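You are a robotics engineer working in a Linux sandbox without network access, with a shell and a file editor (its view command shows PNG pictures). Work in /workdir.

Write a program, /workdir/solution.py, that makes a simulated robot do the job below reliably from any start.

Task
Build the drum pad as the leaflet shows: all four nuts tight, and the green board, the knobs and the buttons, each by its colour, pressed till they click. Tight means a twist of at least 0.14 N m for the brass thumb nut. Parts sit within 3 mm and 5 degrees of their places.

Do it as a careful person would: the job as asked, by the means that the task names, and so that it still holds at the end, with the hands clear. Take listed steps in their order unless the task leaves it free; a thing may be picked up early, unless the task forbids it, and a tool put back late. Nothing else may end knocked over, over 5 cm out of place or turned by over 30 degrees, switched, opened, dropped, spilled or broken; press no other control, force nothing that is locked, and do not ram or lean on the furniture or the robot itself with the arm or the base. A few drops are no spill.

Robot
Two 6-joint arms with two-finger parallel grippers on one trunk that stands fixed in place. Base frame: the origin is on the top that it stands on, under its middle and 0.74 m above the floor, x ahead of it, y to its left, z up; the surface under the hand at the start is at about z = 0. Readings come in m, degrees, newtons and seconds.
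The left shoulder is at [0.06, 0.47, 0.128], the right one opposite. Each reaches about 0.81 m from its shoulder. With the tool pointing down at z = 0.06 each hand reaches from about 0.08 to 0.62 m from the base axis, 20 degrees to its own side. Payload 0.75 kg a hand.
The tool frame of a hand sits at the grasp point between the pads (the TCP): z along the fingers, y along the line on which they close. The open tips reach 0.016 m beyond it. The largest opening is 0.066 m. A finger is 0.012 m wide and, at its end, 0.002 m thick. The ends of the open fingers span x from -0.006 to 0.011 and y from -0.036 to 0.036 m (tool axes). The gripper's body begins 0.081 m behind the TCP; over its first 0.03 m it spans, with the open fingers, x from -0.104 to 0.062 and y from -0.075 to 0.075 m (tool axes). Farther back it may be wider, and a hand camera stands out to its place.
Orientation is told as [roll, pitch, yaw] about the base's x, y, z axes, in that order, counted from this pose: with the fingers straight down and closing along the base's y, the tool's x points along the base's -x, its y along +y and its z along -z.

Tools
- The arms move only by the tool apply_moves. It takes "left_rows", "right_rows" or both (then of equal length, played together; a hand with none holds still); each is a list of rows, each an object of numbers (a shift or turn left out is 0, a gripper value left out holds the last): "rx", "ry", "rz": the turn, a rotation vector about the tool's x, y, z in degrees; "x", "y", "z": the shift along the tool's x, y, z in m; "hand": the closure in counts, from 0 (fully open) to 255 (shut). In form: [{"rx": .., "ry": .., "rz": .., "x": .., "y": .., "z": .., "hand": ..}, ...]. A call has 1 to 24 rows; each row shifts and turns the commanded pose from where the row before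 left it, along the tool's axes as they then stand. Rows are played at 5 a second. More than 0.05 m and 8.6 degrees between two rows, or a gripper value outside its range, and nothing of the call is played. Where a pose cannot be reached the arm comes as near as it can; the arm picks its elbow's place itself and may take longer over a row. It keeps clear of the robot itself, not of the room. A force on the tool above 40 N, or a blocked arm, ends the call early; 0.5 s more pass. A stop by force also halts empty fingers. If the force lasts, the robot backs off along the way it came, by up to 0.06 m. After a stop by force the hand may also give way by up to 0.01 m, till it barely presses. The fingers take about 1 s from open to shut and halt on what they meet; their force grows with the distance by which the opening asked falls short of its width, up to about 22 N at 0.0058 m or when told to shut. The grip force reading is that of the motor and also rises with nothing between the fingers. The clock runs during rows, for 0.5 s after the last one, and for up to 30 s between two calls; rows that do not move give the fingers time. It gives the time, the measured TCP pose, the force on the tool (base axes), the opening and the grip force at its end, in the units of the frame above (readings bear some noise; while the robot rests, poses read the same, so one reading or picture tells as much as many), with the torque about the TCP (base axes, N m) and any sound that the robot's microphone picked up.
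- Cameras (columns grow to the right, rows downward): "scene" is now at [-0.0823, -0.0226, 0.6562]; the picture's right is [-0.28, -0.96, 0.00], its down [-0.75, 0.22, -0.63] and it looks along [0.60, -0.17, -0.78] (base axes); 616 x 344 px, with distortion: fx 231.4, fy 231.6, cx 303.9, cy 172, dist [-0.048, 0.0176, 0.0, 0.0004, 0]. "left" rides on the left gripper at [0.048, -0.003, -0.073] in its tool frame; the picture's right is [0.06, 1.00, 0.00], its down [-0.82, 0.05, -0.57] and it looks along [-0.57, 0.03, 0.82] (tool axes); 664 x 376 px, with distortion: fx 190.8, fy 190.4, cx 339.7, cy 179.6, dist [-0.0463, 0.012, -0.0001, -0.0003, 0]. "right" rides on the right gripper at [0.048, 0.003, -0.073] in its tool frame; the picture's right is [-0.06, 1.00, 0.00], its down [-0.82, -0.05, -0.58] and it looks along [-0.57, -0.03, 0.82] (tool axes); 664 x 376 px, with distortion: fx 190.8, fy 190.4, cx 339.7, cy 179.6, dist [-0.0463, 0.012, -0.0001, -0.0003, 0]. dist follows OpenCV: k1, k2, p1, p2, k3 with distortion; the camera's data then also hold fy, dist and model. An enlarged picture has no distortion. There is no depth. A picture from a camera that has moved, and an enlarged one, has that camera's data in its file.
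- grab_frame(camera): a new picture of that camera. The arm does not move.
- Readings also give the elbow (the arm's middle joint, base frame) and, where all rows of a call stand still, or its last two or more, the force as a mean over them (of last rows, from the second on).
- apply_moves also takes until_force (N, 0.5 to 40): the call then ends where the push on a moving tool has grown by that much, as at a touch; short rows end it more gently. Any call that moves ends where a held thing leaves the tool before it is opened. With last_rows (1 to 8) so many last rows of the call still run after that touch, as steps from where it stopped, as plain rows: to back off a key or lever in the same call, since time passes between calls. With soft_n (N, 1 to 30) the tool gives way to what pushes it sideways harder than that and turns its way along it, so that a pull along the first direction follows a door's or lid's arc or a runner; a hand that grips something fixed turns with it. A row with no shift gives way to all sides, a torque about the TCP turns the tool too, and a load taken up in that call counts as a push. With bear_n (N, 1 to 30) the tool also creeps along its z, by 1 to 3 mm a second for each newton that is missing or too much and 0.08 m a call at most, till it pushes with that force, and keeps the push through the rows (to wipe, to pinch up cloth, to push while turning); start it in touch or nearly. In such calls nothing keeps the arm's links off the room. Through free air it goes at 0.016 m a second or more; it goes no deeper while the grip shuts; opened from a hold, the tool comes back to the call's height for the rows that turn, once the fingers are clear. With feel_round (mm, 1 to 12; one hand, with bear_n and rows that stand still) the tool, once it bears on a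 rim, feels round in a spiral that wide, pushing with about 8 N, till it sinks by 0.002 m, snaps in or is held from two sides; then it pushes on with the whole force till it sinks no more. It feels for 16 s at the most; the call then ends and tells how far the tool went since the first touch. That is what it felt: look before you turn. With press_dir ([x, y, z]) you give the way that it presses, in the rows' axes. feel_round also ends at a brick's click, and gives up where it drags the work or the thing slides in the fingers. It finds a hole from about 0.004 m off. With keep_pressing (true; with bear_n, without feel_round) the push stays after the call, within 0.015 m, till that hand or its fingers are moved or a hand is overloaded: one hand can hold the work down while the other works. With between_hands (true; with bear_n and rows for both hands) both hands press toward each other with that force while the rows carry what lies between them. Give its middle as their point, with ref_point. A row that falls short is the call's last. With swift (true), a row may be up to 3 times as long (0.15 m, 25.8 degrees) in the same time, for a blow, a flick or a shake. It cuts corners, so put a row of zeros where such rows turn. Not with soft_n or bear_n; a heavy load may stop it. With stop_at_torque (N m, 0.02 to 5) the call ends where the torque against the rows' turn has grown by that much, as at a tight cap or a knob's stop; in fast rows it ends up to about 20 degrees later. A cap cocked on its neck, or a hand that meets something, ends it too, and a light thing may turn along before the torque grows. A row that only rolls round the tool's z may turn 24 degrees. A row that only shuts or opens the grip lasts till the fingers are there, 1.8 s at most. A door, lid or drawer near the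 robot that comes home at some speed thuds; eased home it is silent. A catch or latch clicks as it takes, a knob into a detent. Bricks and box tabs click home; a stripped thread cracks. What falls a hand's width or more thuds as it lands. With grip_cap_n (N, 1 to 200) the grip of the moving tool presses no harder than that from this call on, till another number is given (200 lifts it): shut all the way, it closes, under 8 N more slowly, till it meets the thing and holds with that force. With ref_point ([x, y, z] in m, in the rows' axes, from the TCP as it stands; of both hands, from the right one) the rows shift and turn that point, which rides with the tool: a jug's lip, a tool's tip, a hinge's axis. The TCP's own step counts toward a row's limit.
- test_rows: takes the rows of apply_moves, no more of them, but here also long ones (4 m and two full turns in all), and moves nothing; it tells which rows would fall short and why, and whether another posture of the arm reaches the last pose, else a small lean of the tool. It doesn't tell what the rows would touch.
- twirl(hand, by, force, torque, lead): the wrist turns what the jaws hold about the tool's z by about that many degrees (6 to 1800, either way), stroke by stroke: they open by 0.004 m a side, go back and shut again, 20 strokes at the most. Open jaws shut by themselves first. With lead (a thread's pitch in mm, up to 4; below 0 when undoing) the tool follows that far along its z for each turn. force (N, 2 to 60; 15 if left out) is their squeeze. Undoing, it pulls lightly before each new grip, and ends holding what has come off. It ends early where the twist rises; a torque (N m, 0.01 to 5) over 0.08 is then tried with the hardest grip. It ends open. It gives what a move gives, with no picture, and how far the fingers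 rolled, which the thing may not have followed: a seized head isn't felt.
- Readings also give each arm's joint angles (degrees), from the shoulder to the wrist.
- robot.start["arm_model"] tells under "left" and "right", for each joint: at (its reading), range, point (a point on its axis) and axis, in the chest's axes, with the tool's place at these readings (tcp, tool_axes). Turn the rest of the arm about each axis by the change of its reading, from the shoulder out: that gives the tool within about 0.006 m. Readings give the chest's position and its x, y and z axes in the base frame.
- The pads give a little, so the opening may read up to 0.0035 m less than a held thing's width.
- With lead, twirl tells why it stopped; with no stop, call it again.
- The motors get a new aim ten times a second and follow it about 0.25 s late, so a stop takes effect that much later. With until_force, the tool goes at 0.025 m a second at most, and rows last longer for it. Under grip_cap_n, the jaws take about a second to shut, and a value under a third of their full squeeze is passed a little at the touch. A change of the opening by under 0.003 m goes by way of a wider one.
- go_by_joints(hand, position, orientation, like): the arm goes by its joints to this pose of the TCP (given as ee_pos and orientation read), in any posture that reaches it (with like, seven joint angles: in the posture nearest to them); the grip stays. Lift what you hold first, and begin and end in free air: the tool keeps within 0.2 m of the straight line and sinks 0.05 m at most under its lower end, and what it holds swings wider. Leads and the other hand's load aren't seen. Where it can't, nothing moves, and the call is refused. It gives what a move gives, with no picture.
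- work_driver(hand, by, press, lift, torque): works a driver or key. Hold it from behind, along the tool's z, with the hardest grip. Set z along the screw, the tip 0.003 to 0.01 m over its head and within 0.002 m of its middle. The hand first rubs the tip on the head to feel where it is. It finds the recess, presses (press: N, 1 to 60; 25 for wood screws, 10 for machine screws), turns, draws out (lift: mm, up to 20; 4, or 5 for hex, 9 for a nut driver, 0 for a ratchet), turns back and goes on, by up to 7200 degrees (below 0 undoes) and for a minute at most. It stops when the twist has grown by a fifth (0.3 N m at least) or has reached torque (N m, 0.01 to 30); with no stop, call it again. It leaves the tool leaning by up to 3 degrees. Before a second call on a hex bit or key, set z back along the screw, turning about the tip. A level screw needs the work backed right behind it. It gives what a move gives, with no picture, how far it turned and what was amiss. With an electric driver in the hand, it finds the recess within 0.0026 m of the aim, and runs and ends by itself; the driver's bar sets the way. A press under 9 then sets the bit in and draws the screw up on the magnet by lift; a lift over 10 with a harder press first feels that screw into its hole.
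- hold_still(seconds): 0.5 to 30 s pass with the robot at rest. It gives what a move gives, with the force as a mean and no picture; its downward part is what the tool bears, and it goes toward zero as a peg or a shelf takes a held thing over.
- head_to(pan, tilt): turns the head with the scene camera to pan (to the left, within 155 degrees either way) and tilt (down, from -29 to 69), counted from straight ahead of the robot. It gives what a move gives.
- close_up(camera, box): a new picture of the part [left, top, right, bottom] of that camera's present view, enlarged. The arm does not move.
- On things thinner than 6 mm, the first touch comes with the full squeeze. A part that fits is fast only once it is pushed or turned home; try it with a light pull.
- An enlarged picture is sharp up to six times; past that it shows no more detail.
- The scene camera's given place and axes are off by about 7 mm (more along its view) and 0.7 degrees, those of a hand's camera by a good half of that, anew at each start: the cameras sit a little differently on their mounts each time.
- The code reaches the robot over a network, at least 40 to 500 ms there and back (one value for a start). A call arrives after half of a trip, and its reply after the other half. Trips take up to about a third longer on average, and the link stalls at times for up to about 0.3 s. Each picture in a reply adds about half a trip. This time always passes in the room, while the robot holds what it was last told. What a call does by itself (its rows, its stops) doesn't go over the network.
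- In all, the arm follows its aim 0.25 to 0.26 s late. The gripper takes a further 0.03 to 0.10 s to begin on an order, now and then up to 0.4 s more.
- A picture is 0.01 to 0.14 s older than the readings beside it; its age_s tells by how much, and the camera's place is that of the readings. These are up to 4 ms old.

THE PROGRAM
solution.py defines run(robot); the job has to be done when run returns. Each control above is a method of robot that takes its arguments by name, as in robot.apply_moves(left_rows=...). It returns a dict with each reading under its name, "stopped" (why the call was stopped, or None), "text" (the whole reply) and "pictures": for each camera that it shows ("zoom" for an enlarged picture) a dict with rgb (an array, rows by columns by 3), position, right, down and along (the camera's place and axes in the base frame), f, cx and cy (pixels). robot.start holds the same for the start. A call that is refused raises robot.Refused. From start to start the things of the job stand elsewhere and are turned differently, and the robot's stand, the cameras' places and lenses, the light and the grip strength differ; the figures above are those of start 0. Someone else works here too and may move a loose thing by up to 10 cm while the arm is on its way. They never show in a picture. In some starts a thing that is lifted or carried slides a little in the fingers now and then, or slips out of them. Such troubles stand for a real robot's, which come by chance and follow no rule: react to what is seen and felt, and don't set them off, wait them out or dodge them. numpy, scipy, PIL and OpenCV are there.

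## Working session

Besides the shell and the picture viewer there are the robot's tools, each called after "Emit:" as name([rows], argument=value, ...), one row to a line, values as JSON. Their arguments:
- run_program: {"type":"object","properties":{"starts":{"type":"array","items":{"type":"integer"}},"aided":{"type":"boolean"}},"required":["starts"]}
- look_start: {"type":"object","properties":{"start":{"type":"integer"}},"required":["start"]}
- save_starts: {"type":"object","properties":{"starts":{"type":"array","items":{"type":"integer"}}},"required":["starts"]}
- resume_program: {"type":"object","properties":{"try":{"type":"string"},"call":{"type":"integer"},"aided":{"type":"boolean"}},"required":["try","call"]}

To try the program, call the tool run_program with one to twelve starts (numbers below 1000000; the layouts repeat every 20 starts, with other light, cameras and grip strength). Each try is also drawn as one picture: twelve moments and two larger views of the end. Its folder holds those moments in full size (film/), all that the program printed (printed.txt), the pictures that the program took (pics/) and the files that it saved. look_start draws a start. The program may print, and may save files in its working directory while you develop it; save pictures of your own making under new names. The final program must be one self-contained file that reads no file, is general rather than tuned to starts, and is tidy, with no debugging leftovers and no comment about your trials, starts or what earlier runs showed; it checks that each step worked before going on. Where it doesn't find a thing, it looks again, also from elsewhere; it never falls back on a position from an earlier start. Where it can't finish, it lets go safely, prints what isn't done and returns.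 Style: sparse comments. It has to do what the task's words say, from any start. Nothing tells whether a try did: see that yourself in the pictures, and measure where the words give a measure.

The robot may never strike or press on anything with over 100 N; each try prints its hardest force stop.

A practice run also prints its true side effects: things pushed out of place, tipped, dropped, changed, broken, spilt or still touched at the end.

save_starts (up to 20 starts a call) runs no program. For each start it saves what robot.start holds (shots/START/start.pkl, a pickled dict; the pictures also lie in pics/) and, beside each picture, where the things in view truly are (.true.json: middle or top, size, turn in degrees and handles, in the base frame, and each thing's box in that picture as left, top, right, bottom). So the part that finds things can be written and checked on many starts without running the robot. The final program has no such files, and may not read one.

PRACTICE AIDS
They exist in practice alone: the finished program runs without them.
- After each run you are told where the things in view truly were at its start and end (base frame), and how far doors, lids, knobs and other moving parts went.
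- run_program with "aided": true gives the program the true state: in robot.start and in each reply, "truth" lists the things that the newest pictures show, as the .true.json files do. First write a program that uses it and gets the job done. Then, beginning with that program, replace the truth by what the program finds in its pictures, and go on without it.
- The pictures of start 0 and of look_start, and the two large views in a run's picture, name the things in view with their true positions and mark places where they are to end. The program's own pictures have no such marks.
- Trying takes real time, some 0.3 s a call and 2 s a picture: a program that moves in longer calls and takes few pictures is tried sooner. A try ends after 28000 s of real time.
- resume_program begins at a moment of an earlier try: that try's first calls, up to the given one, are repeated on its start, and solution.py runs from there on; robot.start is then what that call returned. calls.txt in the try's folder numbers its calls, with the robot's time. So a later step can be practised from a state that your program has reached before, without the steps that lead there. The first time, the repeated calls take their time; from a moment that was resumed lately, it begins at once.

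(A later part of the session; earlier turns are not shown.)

```bash
cd /workdir; cat src/g_arm.py src/h_head.py
```

```text
# ---------------------------------------------------------------- an arm

STIFFNESS = np.array([43.0, 265.0, 227.0, 78.0, 37.0, 10.4])
SAG = np.array([[0, 0, 0], [2.83, 1.83, 0.97], [0, 2.1, 0.15], [0, 0, 5.0], [0, 0, 2.0], [0, 0, 0]]) * DEG
WIDEST = 0.066
FINGER_BOX = [230, 110, 450, 235]
ERROR_SPREAD = np.r_[np.array([3, 1, 1, 3, 3, 3]) * DEG,
                     np.array([10, 10, 4]) * MM, np.full(3, DEG), np.full(3, 1.5 * MM), np.full(3, 0.3 * DEG)]


def closure(width):
    return float(np.clip(255 * (1 - width / WIDEST), 0, 255))


class Arm:
    """One arm. q is its joint angles as read, command the pose that the rows have led to.

    error holds the offsets of the joints, of the arm's foot and of the hand, as learnt from pictures.
    """

    def __init__(self, robot, side, bench):
        self.robot, self.side, self.bench = robot, side, bench
        self.link = Linkage(robot.start, side)
        self.lens = Picture(robot.start["pictures"][side])
        self.told_mount = inv(self.link.first_pose) @ self.lens.told
        self.mount = self.told_mount
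        self.error, self.doubt, self.sightings = np.zeros(18), np.diag(ERROR_SPREAD ** 2), []
        self.way, self.bias = np.zeros(6), np.zeros(6)
        self.held, self.parked, self.calibrated = None, False, False
        self.random = np.random.default_rng(0)
        self.read(robot.start)
        self.lose_track()

    def read(self, reply):
        R = Rotation.from_euler("xyz", reply[self.side + "_orientation"], degrees=True).as_matrix() @ DOWN
        self.q = self.link.angles(frame(R, reply[self.side + "_ee_pos"]))
        self.width = reply[self.side + "_gripper_width"]
        self.force = np.array(reply[self.side + "_force"])
        self.twist = -float(R[:, 2] @ reply[self.side + "_ft_torque"])

    def call(self, control, **arguments):
        reply = self.bench.listen(getattr(self.robot, control)(**arguments))
        self.read(reply)
        return reply

    # Where the hand truly is.

    def foot(self):
        shoulder = frame(None, self.link.shoulder)
        return nudged(self.bench.base @ shoulder, self.error[6:12]) @ inv(shoulder)

    def true(self, q):
        return self.foot() @ self.link.pose(q + self.error[:6]) @ nudged(np.eye(4), self.error[12:])

    def solve(self, T):
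        return self.link.angles(inv(self.foot()) @ T @ inv(nudged(np.eye(4), self.error[12:]))) - self.error[:6]

    def leeway(self, q):
        """How far the joints are from their limits."""
        return float(np.minimum(q - self.link.LOW, self.link.HIGH - q).min())

    @property
    def pose(self):
        return self.true(self.q)

    @property
    def shoulder(self):
        return apply(self.foot(), self.link.shoulder)

    def bearing(self, point):
        d = point - self.shoulder
        return np.arctan2(d[1], d[0])

    def jacobian(self, q, point=(0, 0, 0)):
        return np.kron(np.eye(2), self.foot()[:3, :3]) @ self.link.jacobian(q + self.error[:6], point)

    def error_slopes(self, q):
        T = self.true(q)
        of_foot = np.eye(6)
        of_foot[:3, 3:] = np.cross(np.eye(3), T[:3, 3] - self.shoulder).T
        return np.hstack([self.jacobian(q), of_foot, np.kron(np.eye(2), T[:3, :3])])

    def pose_doubt(self):
        J = self.error_slopes(self.q)
        return J @ self.doubt @ J.T

    def learn(self, found):
        """Refits the error to all sightings, trusting those most that were made in a like posture."""
        self.sightings = (self.sightings + [(self.q, found)])[-50:]
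        for _ in range(3 if len(self.sightings) < 8 else 2):
            H = np.diag(ERROR_SPREAD ** -2.0)
            b = -H @ self.error
            for q, seen in self.sightings:
                apart = min(1.0, 0.25 + norm(q - self.q) / (25 * DEG))
                W = seen.info @ np.linalg.inv(np.eye(6) + np.linalg.inv(spread(0.7 * apart, 0.15 * apart)) @ seen.info)
                J, r = self.error_slopes(q), offset(seen.pose, self.true(q))
                W = W if seen is found else W / (1 + r @ W @ r / 30)
                H, b = H + J.T @ W @ J, b + J.T @ W @ r
            self.doubt = np.linalg.inv(H)
            self.error = self.error + self.doubt @ b

    # Pictures.

    def picture(self, box=None):
        if box is None:
            pic = Picture(self.bench.listen(self.robot.grab_frame(camera=self.side))["pictures"][self.side])
        else:
            pic = Picture(self.bench.listen(self.robot.close_up(camera=self.side, box=box))["pictures"]["zoom"])
        self.q = self.link.angles(pic.told @ inv(self.told_mount))
        pic.cam, pic.height_doubt = self.pose @ self.mount, 0.4 * MM + 2 * np.sqrt(self.pose_doubt()[2, 2])
        mask = np.zeros((pic.h, pic.w), np.uint8)
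        outline = np.array([(9.9, -0.6, 16), (16.5, 12.6, -14), (26, 150, -25), (-100, 150, -100),
                            (-40, 9, -95), (-12.1, 2.3, -14), (-2.3, -0.6, 16)]) * MM + EY * self.width / 2
        for s in (1, -1):
            cv2.fillPoly(mask, [np.int32(pic.project(apply(inv(self.mount), outline * [1, s, 1])).round())], 1)
        pic.hidden = mask > 0
        note_picture(pic, self)  #dbg
        return pic

    def zoom(self, point, radius):
        return self.picture(self.lens.box_round(apply(inv(self.pose @ self.mount), point), radius))

    def find_fingers(self):
        """Measures how the camera sits on the hand."""
        self.call("hold_still", seconds=0.5)
        told = self.link.pose(self.q)
        pic = self.picture(FINGER_BOX)
        self.told_mount, pic.hidden = inv(told) @ pic.told, None
        shape, prior = finger_shape(self.width), spread(3.5, 0.25)
        found = max((fit([(pic, np.eye(4))], shape, self.told_mount, prior, [30, 24, 16, 10, 6, 4, 2, 2], True,
                         shifted(self.told_mount, np.array([x, y, 0]) * MM)) for x in (-4, 1, 6) for y in (-4, 0, 4)),
                    key=lambda f: f.count)
        say("fingers", self.side, found.share, offset(found.pose, self.told_mount) / U6)  #dbg
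        if found.share > 0.6:
            self.mount = found.pose
        return found.share > 0.6

    def look(self):
        """A whole picture, from which the arm also takes its bearings."""
        pic = self.picture()
        self.carry_along()
        T, shape = self.pose, self.bench.sight()
        doubt = self.pose_doubt() + np.linalg.inv(spread(1.0, 0.25))
        blur = pic.f[0] * np.sqrt(np.diag(doubt)[:3].max() / 0.15 ** 2 + np.diag(doubt)[3:].max())
        guesses, reaches = [T], [4, 3, 2, 1.5]
        if blur > 3:
            guesses += [nudged(T, d) for d in self.random.multivariate_normal(np.zeros(6), 1.5 * doubt, int(min(30 * blur ** 2, 5000)))]
            guesses = [guesses[i] for i in likely_views(pic, shape, [G @ self.mount for G in guesses], 7 if blur > 6 else 2)]
            reaches = [10, 7, 5, 3, 2, 1.5]
        found = max((fit([(pic, self.mount)], shape, T, np.linalg.inv(4 * doubt), reaches, True, G) for G in guesses),
                    key=lambda f: f.count)
        pic.sure = found.share > 0.45 and found.count > (90 if blur > 6 else 25)
        say("look", self.side, blur, found.share, found.count, offset(found.pose, T) / U6, pic.sure)  #dbg
        if pic.sure:
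            self.learn(found)
            pic.cam = self.pose @ self.mount
            self.carry_along()
        note_picture(pic, self, found)  #dbg
        return pic

    def carry_along(self):
        if self.held:
            self.held.pose = self.pose @ self.held.in_hand

    # Moving. Each joint rests anywhere within a band of friction round its command.

    def slack(self, q):
        """The middle and the half width of the band by which the command leads each joint."""
        T, axes, origins = self.link.chain(q)
        ends = np.array([origins[1], origins[2], origins[3], T[:3, 3]])
        levers = np.cross(axes[:, None], np.diff(ends, axis=0))[..., 2]
        middle = (levers * SAG).sum(1)
        return middle, np.array([0.22, 0.16, 0.43, 0.08, 0.12, 0.16]) * DEG + np.abs(middle) * [0, 0.49, 0, 0, 0, 0]

    def lose_track(self):
        """After a move that the robot steered itself, the command is only roughly known."""
        self.command, self.tracked = self.link.pose(self.q + self.slack(self.q)[0]), False
        self.bias = np.zeros(6)

    def play(self, commands, width=None, rest=1, **options):
        """Leads the command through the given poses. Returns the last reply."""
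        rows = []
        for T in commands:
            d, begin = offset(T, self.command), self.command
            rolls = norm(d[:3]) + norm(np.cross(d[3:], T[:3, 2])) < 1e-9
            pieces = int(max(norm(d[:3]) / 0.0495, norm(d[3:]) / ((23.9 if rolls else 8.5) * DEG))) + 1
            for k in range(1, pieces + 1):
                goal = nudged(begin, d * k / pieces)
                step, self.command = inv(self.command) @ goal, goal
                numbers = np.r_[step[:3, 3], rotvec(step[:3, :3]) / DEG].round(6)
                rows.append(dict(zip(("x", "y", "z", "rx", "ry", "rz"), numbers.tolist())))
        rows += [{"x": 0.0} for _ in range(rest)]
        if width is not None:
            rows[0]["hand"] = closure(width)
        for k in range(0, len(rows), 24):
            reply = self.call("apply_moves", **{self.side + "_rows": rows[k:k + 24]}, **options)
            if reply["stopped"] or "out of reach" in reply["text"]:
                say("STOPPED", reply["stopped"], extra(reply))  #dbg
                self.lose_track()
                break
        note_move(self, reply)  #dbg
        self.carry_along()
        return reply

    def follow(self, path, width=None, rest=1):
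        """Takes the joints along a path, with the command ahead of them by what friction takes."""
        commands, last = [], self.q
        for q in path:
            self.way = np.where(np.abs(q - last) > 0.03 * DEG, np.sign(q - last), self.way)
            middle, half = self.slack(q)
            commands.append(self.link.pose(q + middle + half * self.way))
            last = q
        if self.play(commands, width, rest)["stopped"]:
            raise Trouble("the %s arm met something" % self.side)
        self.bias = last - self.q
        note_follow(self, last)  #dbg

    def slide(self, *poses, pace=0.012, width=None, rest=1):
        """Moves the hand in straight lines."""
        path = []
        for begin, T in zip((self.pose, *poses), poses):
            d = offset(T, begin)
            n = int(max(norm(d[:3]) / pace, norm(d[3:]) / (6 * DEG))) + 1
            path += [self.solve(nudged(begin, d * t)) for t in np.r_[0.1, 1:n + 1][bool(path):] / n]
        self.follow([q for q in path if self.leeway(q) > -3 * DEG] or [self.q], width, rest)

    def creep(self, goal, point=(0, 0, 0), pace=0.003, free=True):
        """Takes a point of the tool to a goal close by. Rows that only shift are followed most exactly."""
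        middle, half = self.slack(self.q)
        J, q, command, commands = self.jacobian(self.q, point), self.q, self.command, []
        begin = apply(self.pose, point)
        n = int(norm(goal - begin) / pace) + 1
        for k in range(1, n + 1):
            told = self.link.angles(command)
            per_shift = np.linalg.inv(self.link.jacobian(told))[:, :3]
            lead, wanted = told - middle - self.bias - q, begin + (goal - begin) * k / n - apply(self.true(q), point)
            best = np.zeros(3)
            for size in np.array([10, 5, 2, 0.7, 0.2]) * MM:
                shifts = np.vstack([best, best + self.random.normal(0, size, (400, 3))])
                leads = lead + shifts @ per_shift.T
                miss = (leads - np.clip(leads, -half, half)) @ J[:3].T - wanted
                best = shifts[np.argmin(miss ** 2 @ [1, 1, 0.5] + 0.015 * MM * np.linalg.norm(shifts, axis=1))]
            if self.leeway(self.link.angles(shifted(command, best))) < -4 * DEG:
                break
            command = shifted(command, best)
            aim = self.link.angles(command) - middle - self.bias
            q = np.clip(q, aim - half, aim + half)
            commands.append(command)
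        if self.play(commands, rest=2)["stopped"]:
            raise Trouble("the %s arm met something" % self.side)
        if free:
            self.bias = self.bias + q - self.q
        say("  creep", (goal - begin) / MM, "miss", (apply(self.pose, point) - goal) / MM)  #dbg
        return apply(self.pose, point) - goal

    def settle(self, goal, point=(0, 0, 0), within=0.5 * MM, tries=4):
        for _ in range(tries):
            if norm((apply(self.pose, point) - goal) * [1, 1, 0.4]) < within:
                break
            self.creep(goal, point)

    def outline(self, width):
        points, berth = hand_points(width)
        if self.held:
            load = apply(self.held.in_hand, self.held.kind.corners)
            points, berth = np.vstack([points, load]), np.r_[berth, np.zeros(len(load))]
        return points, berth

    def clearance(self, poses, width, blocks):
        points, berth = self.outline(width)
        poses = np.array(poses)
        X = points @ poses[:, :3, :3].transpose(0, 2, 1) + poses[:, None, :3, 3]
        return (distance(blocks, X) - berth).min(1)

    def route(self, q, width):
        """A path to q that arches over, or draws back from, what is in the way."""
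        blocks = self.bench.obstacles(self.held)
        t = np.linspace(0, 1, 41)[:, None]
        straight, arch = self.q + (q - self.q) * (1 - np.cos(np.pi * t)) / 2, np.minimum(1.5 * np.sin(np.pi * t), 1)
        choices = []
        for up, back in ((0, 0), (3, 0), (6, 0), (10, 0), (6, 12), (16, 0), (12, 25), (24, 0), (24, 25)):
            path = straight + arch * np.array([0, -up - 0.6 * back, back, 0, up - 0.4 * back, 0]) * DEG
            path = np.clip(path, np.minimum(self.link.LOW, straight), np.maximum(self.link.HIGH, straight))
            poses = np.array([self.true(p) for p in path])
            room = self.clearance(poses, width, blocks)
            from_ends = [room[k] - MM + 0.3 * np.linalg.norm(poses[:, :2, 3] - poses[k, :2, 3], axis=1) for k in (0, -1)]
            lack = (np.minimum(np.minimum(*from_ends), 0.022) - room).max()
            choices.append((lack, path, poses))
            if lack <= 0:
                break
        lack, path, poses = min(choices, key=lambda c: c[0])
        if lack > 0.015:
            raise Trouble("the %s arm has no clear way" % self.side)
        steps = [offset(B, A) for A, B in zip(poses, poses[1:])]
        gone = np.cumsum([0] + [max(norm(d[:3]) / 0.042, norm(d[3:]) / (7.8 * DEG), 1e-6) for d in steps])
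        pace = np.r_[0.35, 0.7, np.ones(max(0, int(np.ceil(gone[-1] - 1.85)))), 0.6, 0.2]
        marks = np.cumsum(pace) / pace.sum() * gone[-1]
        return np.stack([np.interp(marks, gone, column) for column in path.T], 1)

    def regain_track(self):
        T = self.link.pose(np.maximum(self.q + self.slack(self.q)[0], self.link.LOW))
        angles = Rotation.from_matrix(T[:3, :3] @ DOWN).as_euler("xyz", degrees=True)
        try:
            self.call("go_by_joints", hand=self.side, position=T[:3, 3].tolist(), orientation=angles.tolist())
            self.command, self.tracked = T, True
        except self.robot.Refused as refusal:
            say("REFUSED", refusal)  #dbg
            self.lose_track()

    def travel(self, T, width=None):
        """Moves the hand through free air."""
        self.parked = False
        if not self.tracked:
            self.regain_track()
        self.follow(self.route(self.solve(T), max(self.width, width or 0)), width)

    def over(self, point, lean=0.0, turn=0.0):
        """The tool pose at a point that leans outward and is turned from the arm's bearing by so much."""
        return frame(turn_z(self.bearing(point) + turn) @ turn_y(np.pi - lean), point)

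    def view(self, point, height=0.06, lean=15):
        """Brings the hand over a point, leaning outward at least so much."""
        poses = [self.over(point + EZ * height, a * DEG) for a in range(lean, 50, 5)]
        poses = [T for T in poses if self.leeway(self.solve(T)) > 8 * DEG]
        if poses:
            self.travel(poses[0], WIDEST)
        return bool(poses)

    def calibrate(self):
        inward = -np.sign(self.link.shoulder[1])
        for x, y in ((-0.12, -0.15), (-0.2, -0.22), (0, -0.2)):
            self.travel(self.over(np.array([x, y * inward, 0.17])), WIDEST)
            if self.find_fingers():
                break
        for x, y, z, lean, turn in ((-30, -30, 150, 14, 0), (-50, -100, 120, 0, 50), (0, 0, 120, 30, 0), (-20, -110, 120, 0, -50),
                                    (-60, -80, 190, 10, 0), (-90, -40, 150, 5, 20), (-30, -90, 140, 10, -20)):
            if len(self.sightings) < 4:
                self.travel(self.over(np.array([x, y * inward, z]) * MM, lean * DEG, turn * inward * DEG))
                self.look()
        if len(self.sightings) < 2:
            raise Trouble("the %s hand's camera doesn't find the case" % self.side)
        self.calibrated = True

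    def park(self):
        if not self.parked:
            self.travel(self.over(apply(self.foot(), self.link.shoulder + [0.26, 0.07 * np.sign(self.link.shoulder[1]), 0.11])))
            self.parked = True

    def set_opening(self, width):
        self.play([], width)

    def let_go(self, spare=0.01):
        self.set_opening(min(self.width + spare, WIDEST))
        if self.held:
            self.held.in_hand = self.held = None

    def rise(self, height, width=None):
        """Lifts the hand, leaning it outward as far as the arm's length demands."""
        if not self.tracked:
            self.regain_track()
        T = shifted(self.pose, EZ * height)
        across = heading(self.bearing(T[:3, 3]) - np.pi / 2)
        poses = [nudged(T, np.r_[0, 0, 0, across * lean * DEG]) for lean in (0, 1, 2, 4, 7)]
        self.slide(next((P for P in poses if self.solve(P)[2] > self.link.LOW[2]), poses[-1]), width=width)

    def roll(self, angle, **options):
        n = int(abs(angle) / (23.8 * DEG)) + 1
        return self.play([self.command @ frame(turn_z(angle * k / n)) for k in range(1, n + 1)], rest=0, **options)

    def press(self, point, most, depth):
        """Bears down, by the shoulder alone and ever harder, until something is heard. Returns the force."""
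        middle, half = self.slack(self.q)
        lever, heard, top = -self.jacobian(self.q, point)[2], len(self.bench.sounds), apply(self.pose, point)[2]
        lead = middle + self.bias + half * [0, 1, 0, 0, 0, 0]
        aim, force = self.q + lead, 0.0
        while force < most and len(self.bench.sounds) == heard and self.tracked and apply(self.pose, point)[2] > top - depth:
            aim[1] += (0.0012 if force < 7 else 0.003) / lever[1]
            force = max(0, (aim - lead - self.q)[1] * STIFFNESS[1] / lever[1])
            self.play([self.link.pose(aim + force * lever / STIFFNESS * [0, 0, 1, 1, 1, 0])])
            say("  press", force, apply(self.pose, point) / MM, self.force)  #dbg
        return force


# ---------------------------------------------------------------- the head camera

def rough_kit(pic):
    """The kit's pose in the base frame, from the blue mat with the dark case in its middle."""
    x, y = np.mgrid[-200:201:5, -370:371:5]
    on_mat, on_case = (np.abs(x) < MAT_HALF[0]) & (np.abs(y) < MAT_HALF[1]), (np.abs(x - 15) < 95) & (np.abs(y) < 103)
    pattern = np.dstack([on_mat & ~on_case, 0.5 * on_case]).astype(np.float32)
    grid = np.dstack([*np.mgrid[-50:801:5, -650:651:5], np.full((171, 261), MAT_TOP)]) * MM
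    found = []
    for yaw in np.arange(-30, 31, 3) * DEG:
        lab = sample(pic.lab, pic.pixels(grid @ turn_z(yaw).T))
        blue = np.tanh((np.percentile(lab[..., 2], 60) - 18 - lab[..., 2]) / 5)
        dark = np.tanh((0.55 * np.percentile(lab[..., 0], 60) - lab[..., 0]) / 8)
        match = cv2.matchTemplate(np.dstack([blue, 0.5 * dark]).astype(np.float32), pattern, cv2.TM_CCOEFF_NORMED)
        i, j = np.unravel_index(match.argmax(), match.shape)
        found.append((match[i, j], frame(turn_z(yaw), turn_z(yaw) @ (grid[i + 40, j + 74] * [1, 1, 0]))))
    return max(found, key=lambda f: f[0])[1]


class Head:
    def __init__(self, robot, bench):
        self.robot, self.bench = robot, bench
        self.whole, self.correction = None, np.eye(4)

    def picture(self, box):
        pic = Picture(self.robot.close_up(camera="scene", box=box)["pictures"]["zoom"])
        pic.cam = self.correction @ pic.told
        note_picture(pic)  #dbg
        return pic

    def zoom(self, point, radius):
        return self.picture(self.whole.box_round(apply(inv(self.correction @ self.whole.told), point), radius))

    def find_kit(self):
        for pan, tilt in ((-5, 56), (-12, 50), (8, 50), (0, 42)):
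            self.robot.head_to(pan=pan, tilt=tilt)
            self.whole = Picture(self.robot.grab_frame(camera="scene")["pictures"]["scene"])
            self.correction = inv(rough_kit(self.whole))
            views = [(pic, pic.cam) for pic in (self.zoom(np.array([0, y, 0.02]), 0.2) for y in (-0.15, 0.15))]
            found = max((fit(views, self.bench.landmarks, np.eye(4), spread(20, 0.8), [20, 14, 10, 6, 4, 2, 1.5],
                             guess=place(x, y, 0)) for x in (-8, 8) for y in (-8, 8)), key=lambda f: f.count)
            say("kit", found.share, inv(self.correction)[:3, 3] / MM, offset(found.pose, np.eye(4)) / U6)  #dbg
            if found.share > 0.45:
                self.correction = inv(found.pose) @ self.correction
                self.whole.cam = self.correction @ self.whole.told
                level = turn_z(rotvec(self.correction[:3, :3])[2])
                self.bench.base = frame(level, (self.whole.cam[:3, 3] - level @ self.whole.told[:3, 3]) * [1, 1, 0])
                self.bench.arrange()
                return
        raise Trouble("the case wasn't found")

    def tiles(self):
        """Enlarged pictures that together show the bench as far as the arms reach."""
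        spots = [(x, y, 0) for x in (0.56, 0.32, 0.11) for y in (-0.26, 0.2)]
        return [self.zoom(apply(self.bench.base, spot), 0.165) for spot in spots]

    def find_case(self):
        """Follows the case, which can slide on the mat."""
        bench = self.bench
        pic = self.zoom(bench.case[:3, 3] + 0.05 * EZ, 0.11)
        shape = (bench.work + Edges(blocks=bench.part_blocks())).at(inv(bench.case))
        for span in (0, 12, 30):
            guesses = {(x * span, y * span, a * span / 3) for x in (-1, 0, 1) for y in (-1, 0, 1) for a in (-1, 0, 1)}
            found = max((fit([(pic, pic.cam)], shape, bench.case, spread((30, 30, 0.01), (0.01, 0.01, 10)), [12, 8, 5, 3, 2, 1.5],
                             guess=bench.case @ place(x, y, 0, yaw)) for x, y, yaw in guesses), key=lambda f: f.count)
            say("case", found.share, offset(found.pose, np.eye(4)) / U6)  #dbg
            if found.share > 0.6:
                bench.move_case(found.pose @ inv(bench.case))
                return

    def find_plate(self, pose, hand=None):
        """Where the plate is, given its height. hand is the pose of a tool that hides some of it."""
        cover = Edges() if hand is None else (block(-21, 0, (92, 82), -190, -72) + block(-8, 0, (32, 50), -80, 16)).at(inv(pose) @ hand)
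        pic = self.zoom(pose[:3, 3], 0.1)
        found = fit([(pic, pic.cam)], PLATE.shape + cover, pose, spread((4, 4, 0.01), (0.01, 0.01, 2)), [8, 5, 3, 2, 1.5])
        say("head plate", found.share, found.count, offset(found.pose, pose) / U6)  #dbg
        return found.pose if found.share > 0.5 and found.count > 60 else pose
```

```bash
cd /workdir; cat src/i_find.py src/j_plan.py
```

```text
# ---------------------------------------------------------------- finding parts in pictures

LIKELY, CERTAIN = 0.39, 0.55


def edge_field(pic):
    """At each pixel the direction of the edge there, as a doubled angle, fading out where it is faint."""
    gx, gy = slopes(pic.lab)
    field = np.dstack([(gx * gx - gy * gy).sum(2), 2 * (gx * gy).sum(2)])
    field *= (~pic.hidden / (np.linalg.norm(field, axis=2) + 6.0))[..., None]
    return cv2.GaussianBlur(field, (0, 0), 0.8)


def best_shift(pic, field, shape, T, reach):
    """How well a shape matches within reach pixels of pose T, and the pose at which it does."""
    _, uv, normal, _, _, weight = traced(pic, shape, inv(pic.cam) @ T)
    corner = np.clip(uv.round().astype(int) - reach, 0, pic.w - 2 * reach - 1)
    windows = np.lib.stride_tricks.sliding_window_view(field, (2 * reach + 1,) * 2, (0, 1))[corner[:, 1], corner[:, 0]]
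    doubled = np.stack([normal[:, 0] ** 2 - normal[:, 1] ** 2, 2 * normal[:, 0] * normal[:, 1]], 1)
    match = np.tensordot(np.float32(doubled * weight[:, None]), windows, 2) / (weight.sum() + 12)
    v, u = np.unravel_index(match.argmax(), match.shape)
    return match[v, u], shifted(T, pic.cam[:3, :2] @ [u - reach, v - reach] * norm(T[:3, 3] - pic.cam[:3, 3]) / pic.f[0])


def silhouette(pic, hulls):
    mask = np.zeros((pic.h, pic.w), np.uint8)
    for hull in hulls:
        cv2.fillConvexPoly(mask, cv2.convexHull(np.int32(pic.pixels(hull).round())), 1)
    return mask > 0


def refine(pic, kind, pose, prior, blocks=()):
    """Fits a part near a pose, first by its colour's edges and then by any."""
    views, centre, cover = [(pic, pic.cam)], frame(None, kind.middle), Edges(blocks=blocks).at(inv(pose))
    rough = fit(views, (kind.shape + cover).at(inv(centre)), pose @ centre, prior, [4, 3, 2.5])
    found = fit(views, (kind.plain + cover).at(inv(centre)), pose @ centre, prior, [2, 1.5, 1.5], guess=rough.pose)
    return Part(kind, found.pose @ inv(centre), found.share * found.count / (found.count + 10))


def patch_of(pic, kind, point, slack, blocks, detail=1.0):
    """The part of a picture round a place where a part may be, less what the blocks hide of it."""
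    patch = pic.patch(point, kind.radius + slack + 6 * kind.grain, kind.grain / detail)
    eye = patch.cam[:3, 3]
    sightline = np.linspace(point, eye, 40)
    blocks = [b for b in blocks if distance([b], sightline).min() < kind.radius + slack + 0.01]
    if blocks:
        X = apply(patch.cam, patch.rays(np.dstack(np.mgrid[:patch.h, :patch.w][::-1])) * norm(point - eye))
        patch.hidden |= ndimage.binary_dilation(behind(blocks, X.reshape(-1, 3), eye).reshape(patch.h, patch.w))
    return patch


def locate(pic, kind, point, slack, bench, known=None):
    """The part of this kind that best explains the picture within slack of a point.

    A known part is sought more thoroughly, and is more readily taken to lie as it did.
    """
    patch = patch_of(pic, kind, point, slack, bench.walls + (bench.part_blocks([known]) if known else []))
    field, eye, tries = edge_field(patch), patch.cam[:3, 3], []
    for tilt in kind.rests + ((25, 50, 130, 155) if known and not kind.folds else ()):
        poses = [kind.at(R, eye + (point - eye) * (eye[2] - bench.level(point) - kind.height(R)) / (eye[2] - point[2]))
                 for R in kind.attitudes([tilt])]
        tries += sorted((best_shift(patch, field, kind.shape, T, int(slack / kind.grain)) for T in poses), key=lambda t: -t[0])[:2]
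    best = max(match for match, _ in tries)
    if best < 0.25:
        return Part(kind, tries[0][1])

    def fitted(poses):
        return [judged(patch, field, refine(patch, kind, T, spread((10, 10, 8 if known or kind.folds else 2), 15))) for T in poses]

    def credit(part):
        same = bool(known and known.examined and angle_between(part.pose[:3, 2], known.pose[:3, 2]) < 20 * DEG)
        return part.merit + 0.04 * same + 0.01 * np.cos(part.tilt) - 0.003 * min(12, *abs(part.tilt / DEG - np.array(kind.rests)))

    parts = fitted(T for match, T in tries if match > 0.65 * best)
    for _ in range(2 if known else 0):
        part = max(parts, key=credit)
        poses = [kind.at(rot(heading(a) * 14 * DEG) @ part.pose[:3, :3], part.middle) for a in np.arange(6) * 60 * DEG]
        parts += fitted(best_shift(patch, field, kind.shape, T, 4)[1] for T in poses + [part.pose])
    max(parts, key=credit).__dict__.update(patch=patch, match=best, rivals=parts)  #dbg
    return max(parts, key=credit)


def judged(patch, field, part):
    """Rates a fitted part by the directions of the picture's edges as well, and by its colour."""
    kind = part.kind
    inside = silhouette(patch, [apply(part.pose, hull) for hull in kind.hulls])
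    shown = inside & ~patch.hidden
    coloured = kind.colour(to_lab(patch.rgb)[shown]).sum() / max(shown.sum(), 0.6 * inside.sum(), 1)
    part.merit = (part.merit + best_shift(patch, field, kind.shape, part.pose, 0)[0]) / 2 * min(coloured / kind.coloured, 1)
    return part


def rested(pic, part, bench):
    """Refits a part in more detail, as lying still on the bench if it nearly does."""
    kind, R = part.kind, part.pose[:3, :3]
    slant = min(np.array(kind.rests) * DEG - part.tilt, key=abs)
    lies = abs(slant) < (3 if kind.folds else 11) * DEG
    pose = kind.at(rot(unit(np.cross(EZ, R[:, 2])) * slant * lies) @ R, part.middle)
    steps = np.linspace(-5, 5, 51)[:, None] * MM * unit(part.middle - pic.cam[:3, 3])
    gaps = np.abs(distance(bench.floors, apply(pose, kind.corners) + steps[:, None]).min(1))
    touches = gaps.min() < 0.2 * MM
    prior = spread((3, 3, pic.height_doubt / MM if touches else 3), (0.5, 0.5, 5) if lies and not kind.folds else 5)
    patch = patch_of(pic, kind, part.middle, 0.004, bench.walls, 1.7)
    return refine(patch, kind, shifted(pose, steps[gaps.argmin()] * touches), prior).pose


def near_pose(pic, kind, poses, prior, blocks=(), slack=0.006):
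    """The part as found within slack of one of these poses."""
    patch = patch_of(pic, kind, apply(poses[0], kind.middle), slack, [])
    field = edge_field(patch)
    tries = [best_shift(patch, field, kind.shape + Edges(blocks=blocks).at(inv(T)), T, int(slack / kind.grain)) for T in poses]
    rough = max((refine(patch, kind, T, prior, blocks) for T in poses[:1] + [T for _, T in tries]), key=lambda part: part.merit)
    fine = refine(patch_of(pic, kind, rough.middle, 0.004, [], 1.7), kind, rough.pose, prior, blocks)
    return Part(kind, fine.pose, rough.merit)


class TopView:
    """Pictures laid together on a level grid at the height of the parts."""

    def __init__(self, pics, centre, radius):
        self.pics, self.grain = pics, 1.8 * MM
        n = int(radius / self.grain)
        self.grid = centre + np.dstack([*np.mgrid[-n:n + 1, -n:n + 1], np.zeros((2 * n + 1,) * 2)]) * self.grain
        self.lab, self.source = np.zeros(self.grid.shape, np.float32), np.zeros(self.grid.shape[:2], int)
        best = np.full(self.source.shape, -np.inf)
        for k, pic in enumerate(pics):
            uv = pic.pixels(self.grid)
            margin = np.minimum(uv, [pic.w, pic.h] - uv).min(2)
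            better = margin > best
            self.lab[better], self.source[better], best[better] = sample(pic.lab, uv)[better], k, margin[better]

    def spots(self, kind, tone, radius):
        """Places of a kind's colour that stand out from nearly all sides, the clearest first, each with its picture."""
        size = radius * MM / self.grain
        skip = int(size / 6) + 1
        lab, size = self.lab[::skip, ::skip], size / skip
        like = np.float32(kind.colour(lab))
        value = np.float32(lab @ unit(tone)) if tone else 50 * like
        outer = cv2.GaussianBlur(value, (0, 0), size / 4)
        around = [np.roll(outer, np.int32(np.round(1.8 * size * heading(a)[:2])), (0, 1)) for a in np.arange(8) * 45 * DEG]
        lead = cv2.GaussianBlur(value, (0, 0), size / 2) - np.sort(around, 0)[-3:].mean(0)
        lead *= cv2.GaussianBlur(like, (0, 0), size / 2 + 1) > 0.06
        peaks = np.argwhere((lead == ndimage.maximum_filter(lead, int(2 * size) + 5)) & (lead > 2.5))
        for i, j in peaks[np.argsort(-lead[tuple(peaks.T)])] * skip:
            if self.pics[self.source[i, j]].sees(self.grid[i, j]):
                yield self.pics[self.source[i, j]], self.grid[i, j]

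    def clutter(self, bench):
        """Points that cover whatever large thing lies on the bare bench, at a guess of its height."""
        bare = (np.abs(self.grid[..., :2]) > np.add(MAT_HALF, 12) * MM).any(2)
        odd = bare & (np.linalg.norm(self.lab[..., 1:] - np.median(self.lab[bare][:, 1:], 0), axis=2) > 13)
        depth = (ndimage.distance_transform_edt(ndimage.binary_closing(odd, iterations=3)) * self.grain)[::8, ::8]
        points = self.grid[::8, ::8] * [1, 1, 0] + EZ * np.minimum(depth + 0.015, 0.06)[..., None]
        points = points[depth > 0.02]
        return points[~behind(bench.walls, points * [1, 1, 0] + 0.01 * EZ, self.pics[0].cam[:3, 3])]


def search(pics, kinds, centre, radius, bench, patience=5):
    """The loose parts of these kinds that the pictures show round a place."""
    view, fixed, found = TopView(pics, centre, radius), [part for part in bench.parts if part not in bench.loose()], []
    for kind in kinds:
        wanted, tried = kind.count - sum(part.kind is kind for part in fixed), []
        taken = [b for part in fixed + [p for p in found if p.merit > CERTAIN] for b in part.blocks()]
        rows = [[(pic, point) for pic, point in islice(view.spots(kind, *cue), 40) if distance(taken, point) > 0.004
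                 and not behind(bench.walls, point[None] + 0.015 * EZ, pic.cam[:3, 3])[0]][:wanted + patience] for cue in kind.cues]
        for pic, point in filter(None, chain(*zip_longest(*rows))):
            certain = [part for part in found if part.kind is kind and part.merit > CERTAIN]
            if len(certain) >= wanted:
                break
            if all(norm((point - other)[:2]) > 0.5 * kind.radius for other in tried + [part.middle for part in certain]):
                tried.append(point)
                part = locate(pic, kind, point, 0.45 * kind.radius + 0.008, bench)
                if part.merit > LIKELY and not any(part.overlaps(other) for other in certain + fixed):
                    found.append(part)
    kept = []
    for part in sorted(found, key=lambda p: -p.merit):
        if sum(other.kind is part.kind for other in kept + fixed) < part.kind.count and not any(part.overlaps(other) for other in kept):
            kept.append(part)
    return kept


# ---------------------------------------------------------------- choosing grips

PAD = np.array([3, 0, 12]) * MM
HOVER = 0.045
SET_DOWN_LEANS = np.arange(-33, 46, 3) * DEG


def cheapest(options, further):
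    """The best of some pairs of a cost and a choice, where a further cost is dear to work out."""
    best = (np.inf, None)
    for cost, choice in sorted(options, key=lambda option: option[0]):
        if cost >= best[0]:
            break
        best = min(best, (cost + further(choice), choice), key=lambda option: option[0])
    return best


def raised(T, height):
    """A tool pose drawn back upward, but only along the faces of its fingers."""
    return shifted(T, unit(EZ - T[:3, 1] * T[2, 1]) * height)


def strain(arm, T, hover):
    """The cost of a pose for the arm's joints."""
    q, above = arm.solve(T), arm.solve(raised(T, hover))
    leeway = min(arm.leeway(q), arm.leeway(above)) / DEG
    if leeway < 1 or norm(q - above) > 40 * DEG:
        return np.inf
    q = np.abs(q) / DEG
    return max(0, 20 - leeway) / 10 + (q[3] / 50) ** 2 + max(0, 30 - q[4]) / 10 + (q[5] / 110) ** 2


def crowding(T, width, bench, part):
    """The cost of how near the open hand comes to other things on its way down to a pose."""
    points, berth = hand_points(width)
    X = np.array([apply(raised(T, height), points) for height in (0, 0.012, 0.03)])
    blocks = [b for b in bench.walls + bench.part_blocks([part]) if b is not bench.floors[-1]]
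    room = (distance(within(blocks, X, 0.02), X) - berth).min() / MM
    if room < 0 or (distance(bench.floors, X[0]) - berth).min() < 0:
        return np.inf
    apart = bench.clutter[:, None] - X[0][berth > 0.002]
    sunk = apart[..., 2][np.linalg.norm(apart[..., :2], axis=2) < 0.025].max(initial=-0.01) / MM + 10
    return max(0, 7 - room) ** 2 / 12 + sunk / 8


def grip_pose(point, turn, lean):
    """The tool's pose in a part's frame."""
    return frame(turn_z(turn) @ turn_y(np.pi - lean), point) @ frame(None, -PAD)


def way_in(arm, part, in_hand, width, seat):
    """The cost and the tool pose with which an arm best brings a held part to its seat."""
    n, pose = part.kind.folds or 24, shifted(seat.pose(arm.bench), EZ * seat.drop)
    poses = [pose @ frame(turn_z(2 * np.pi * k / n)) @ inv(in_hand) for k in range(n)]
    return cheapest([(strain(arm, T, seat.entry + 0.018), T) for T in poses], lambda T: crowding(T, width + 0.009, arm.bench, part))


def falls_to(kind, in_hand, lean):
    """The lean of the tool that matches how a held part comes to rest, when it is let go at this lean."""
    while True:
        leans = lean + np.array([0, -3, 3]) * DEG
        k = np.argmin([kind.height(turn_y(np.pi - a) @ in_hand[:3, :3]) for a in leans])
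        if k == 0:
            return lean
        lean = leans[k]


def righting(kind, in_hand):
    """The cost and the tool's lean with which a held part is set down most nearly upright, and its tilt then."""
    options = [(np.inf, 0, 0)]
    for lean in SET_DOWN_LEANS:
        low, high = (falls_to(kind, in_hand, lean + d * DEG) for d in (-12, 12))
        if abs(low - high) < 7 * DEG and abs(low - lean) < 31 * DEG:
            tilt = angle_between(turn_y(np.pi - low) @ in_hand[:3, 2], EZ)
            options.append((5 * tilt + ((low - lean) / (12 * DEG)) ** 2 + ((lean - 6 * DEG) / (36 * DEG)) ** 4, lean, tilt))
    return min(options)


class Grip:
    def __init__(self, arm, pose, width, spare, key):
        self.arm, self.pose, self.width, self.opening, self.key = arm, pose, width, width + spare, key


def grips(arm, part):
    """The ways for an arm to take a part, each with its cost for the joints and the hold."""
    for k, (width, turn, point) in enumerate(part.kind.grips):
        if turn is None:
            downhill = inv(part.pose)[:3, :3] @ (heading(arm.bearing(part.middle)) if part.tilt % np.pi < 0.1 else EZ)
            turns = np.arctan2(downhill[1], downhill[0]) + np.arange(18) * 20 * DEG
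        else:
            turns = np.array([turn, turn + 180]) * DEG
        tips = np.array([(x, s * (width / 2 + 0.006), 0.016) for x in (-0.002, 0.0095) for s in (1, -1)])
        points, berth = hand_points(width)
        for lean in range(-180, 180, 5):
            for a in turns:
                T = part.pose @ grip_pose(point, a, lean * DEG)
                if T[2, 2] > -0.68 or abs(T[2, 1]) > 0.5:
                    continue
                cost = strain(arm, T, HOVER) + 2 * k + (T[2, 1] / 0.35) ** 2 + ((-T[2, 0] - 0.15) / 0.55) ** 4
                if cost < np.inf:
                    lift = max(0, 1.5 * MM + max(arm.bench.level(tip) - tip[2] for tip in apply(T, tips)))
                    if lift < 0.005 and distance(part.blocks(), apply(T, points[berth > 0.002])).min() > 0.008:
                        for spare, extra in ((0.012, 0), (0.006, 2)):
                            yield cost + extra + 200 * lift, Grip(arm, raised(T, lift), width, spare, (arm, k, lean, a * bool(part.kind.folds)))


def best_grip(arms, part, seat):
    """The grip that brings a part to its seat at least cost, if need be by setting it down on the way."""
    bench, onward = arms[0].bench, {}

    def further(grip):
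        if grip.key not in onward:
            arm, k, lean, turn = grip.key
            in_hand = inv(grip_pose(part.kind.grips[k][2], turn, lean * DEG))
            cost, _, tilt = righting(part.kind, in_hand)
            staged = 8 + cost if tilt < max(part.tilt - 20 * DEG, 10 * DEG) else np.inf
            direct = way_in(arm, part, in_hand, grip.width, seat)[0] if -30 <= lean <= 40 else np.inf
            onward[grip.key] = min(staged, direct + ((lean - 13) / 20) ** 2)
        return onward[grip.key] + (crowding(grip.pose, grip.opening, bench, part) if onward[grip.key] < np.inf else 0)

    options = []
    for arm in arms:
        now = arm.pose
        there = norm(now[:3, 3] - part.middle) < 0.09
        for cost, grip in grips(arm, part):
            swing = norm(offset(grip.pose, now)[3:]) / (20 * DEG) if there else 1
            options.append((cost + min(swing, 1) + arm.parked, grip))
    cost, grip = cheapest(options, further)
    say("grip", part.kind.name, cost, grip and (grip.key[0].side, *grip.key[1:], round(onward[grip.key], 1), round(grip.opening - grip.width, 3)), grip and grip.arm.solve(grip.pose) / DEG)  #dbg
    return grip


def way_down(arm, part, taker):
    """The tool pose for setting a held part on a free spot of the mat, from where taker can go on."""
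    bench, kind = arm.bench, part.kind
    _, lean, tilt = righting(kind, part.in_hand)
    spots = np.array([(x, y, MAT_TOP) for x in range(-135, 140, 30) for y in range(-300, 301, 30)]) * MM
    room = distance(bench.walls + bench.floors[2:] + bench.part_blocks([part]), spots + 0.008 * EZ) - kind.radius
    far = sum(np.maximum(np.linalg.norm((spots - a.shoulder)[:, :2], axis=1) - 0.5, 0) for a in {arm, arm if tilt > 0.3 else taker})
    costs = 40 * far + 3 * np.linalg.norm(spots - part.middle, axis=1) + (np.maximum(0.05 - room, 0) / 0.02) ** 2
    options = []
    for k in np.argsort(np.where(room > 0.012, costs, np.inf))[:25]:
        for turn in np.arange(-150, 151, 30) * DEG:
            T = arm.over(spots[k], lean, turn)
            pose = T @ part.in_hand
            T = shifted(T, spots[k] + EZ * kind.height(pose[:3, :3]) - apply(pose, kind.middle))
            options.append((costs[k] + strain(arm, T, HOVER), (T, turn)))

    def further(choice):
        T, turn = choice
        cost = crowding(T, arm.width + 0.014, bench, part)
        if tilt < 0.3 or cost == np.inf:
            return cost
        again = [arm.over(apply(T, PAD), a * DEG, turn + np.pi * ((a > 0) == (lean > 0))) @ frame(None, -PAD) for a in (42, -30)]
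        return cost + cheapest([(strain(arm, P, HOVER), P) for P in again], lambda P: crowding(P, arm.width + 0.014, bench, part))[0]

    cost, choice = cheapest(options, further)
    say("way down", cost, lean / DEG, tilt / DEG, choice and choice[0][:3, 3] / MM, choice and arm.solve(choice[0]) / DEG)  #dbg
    if choice is None:
        raise Trouble("there is no room to set the %s down" % kind.name)
    return choice[0]
```

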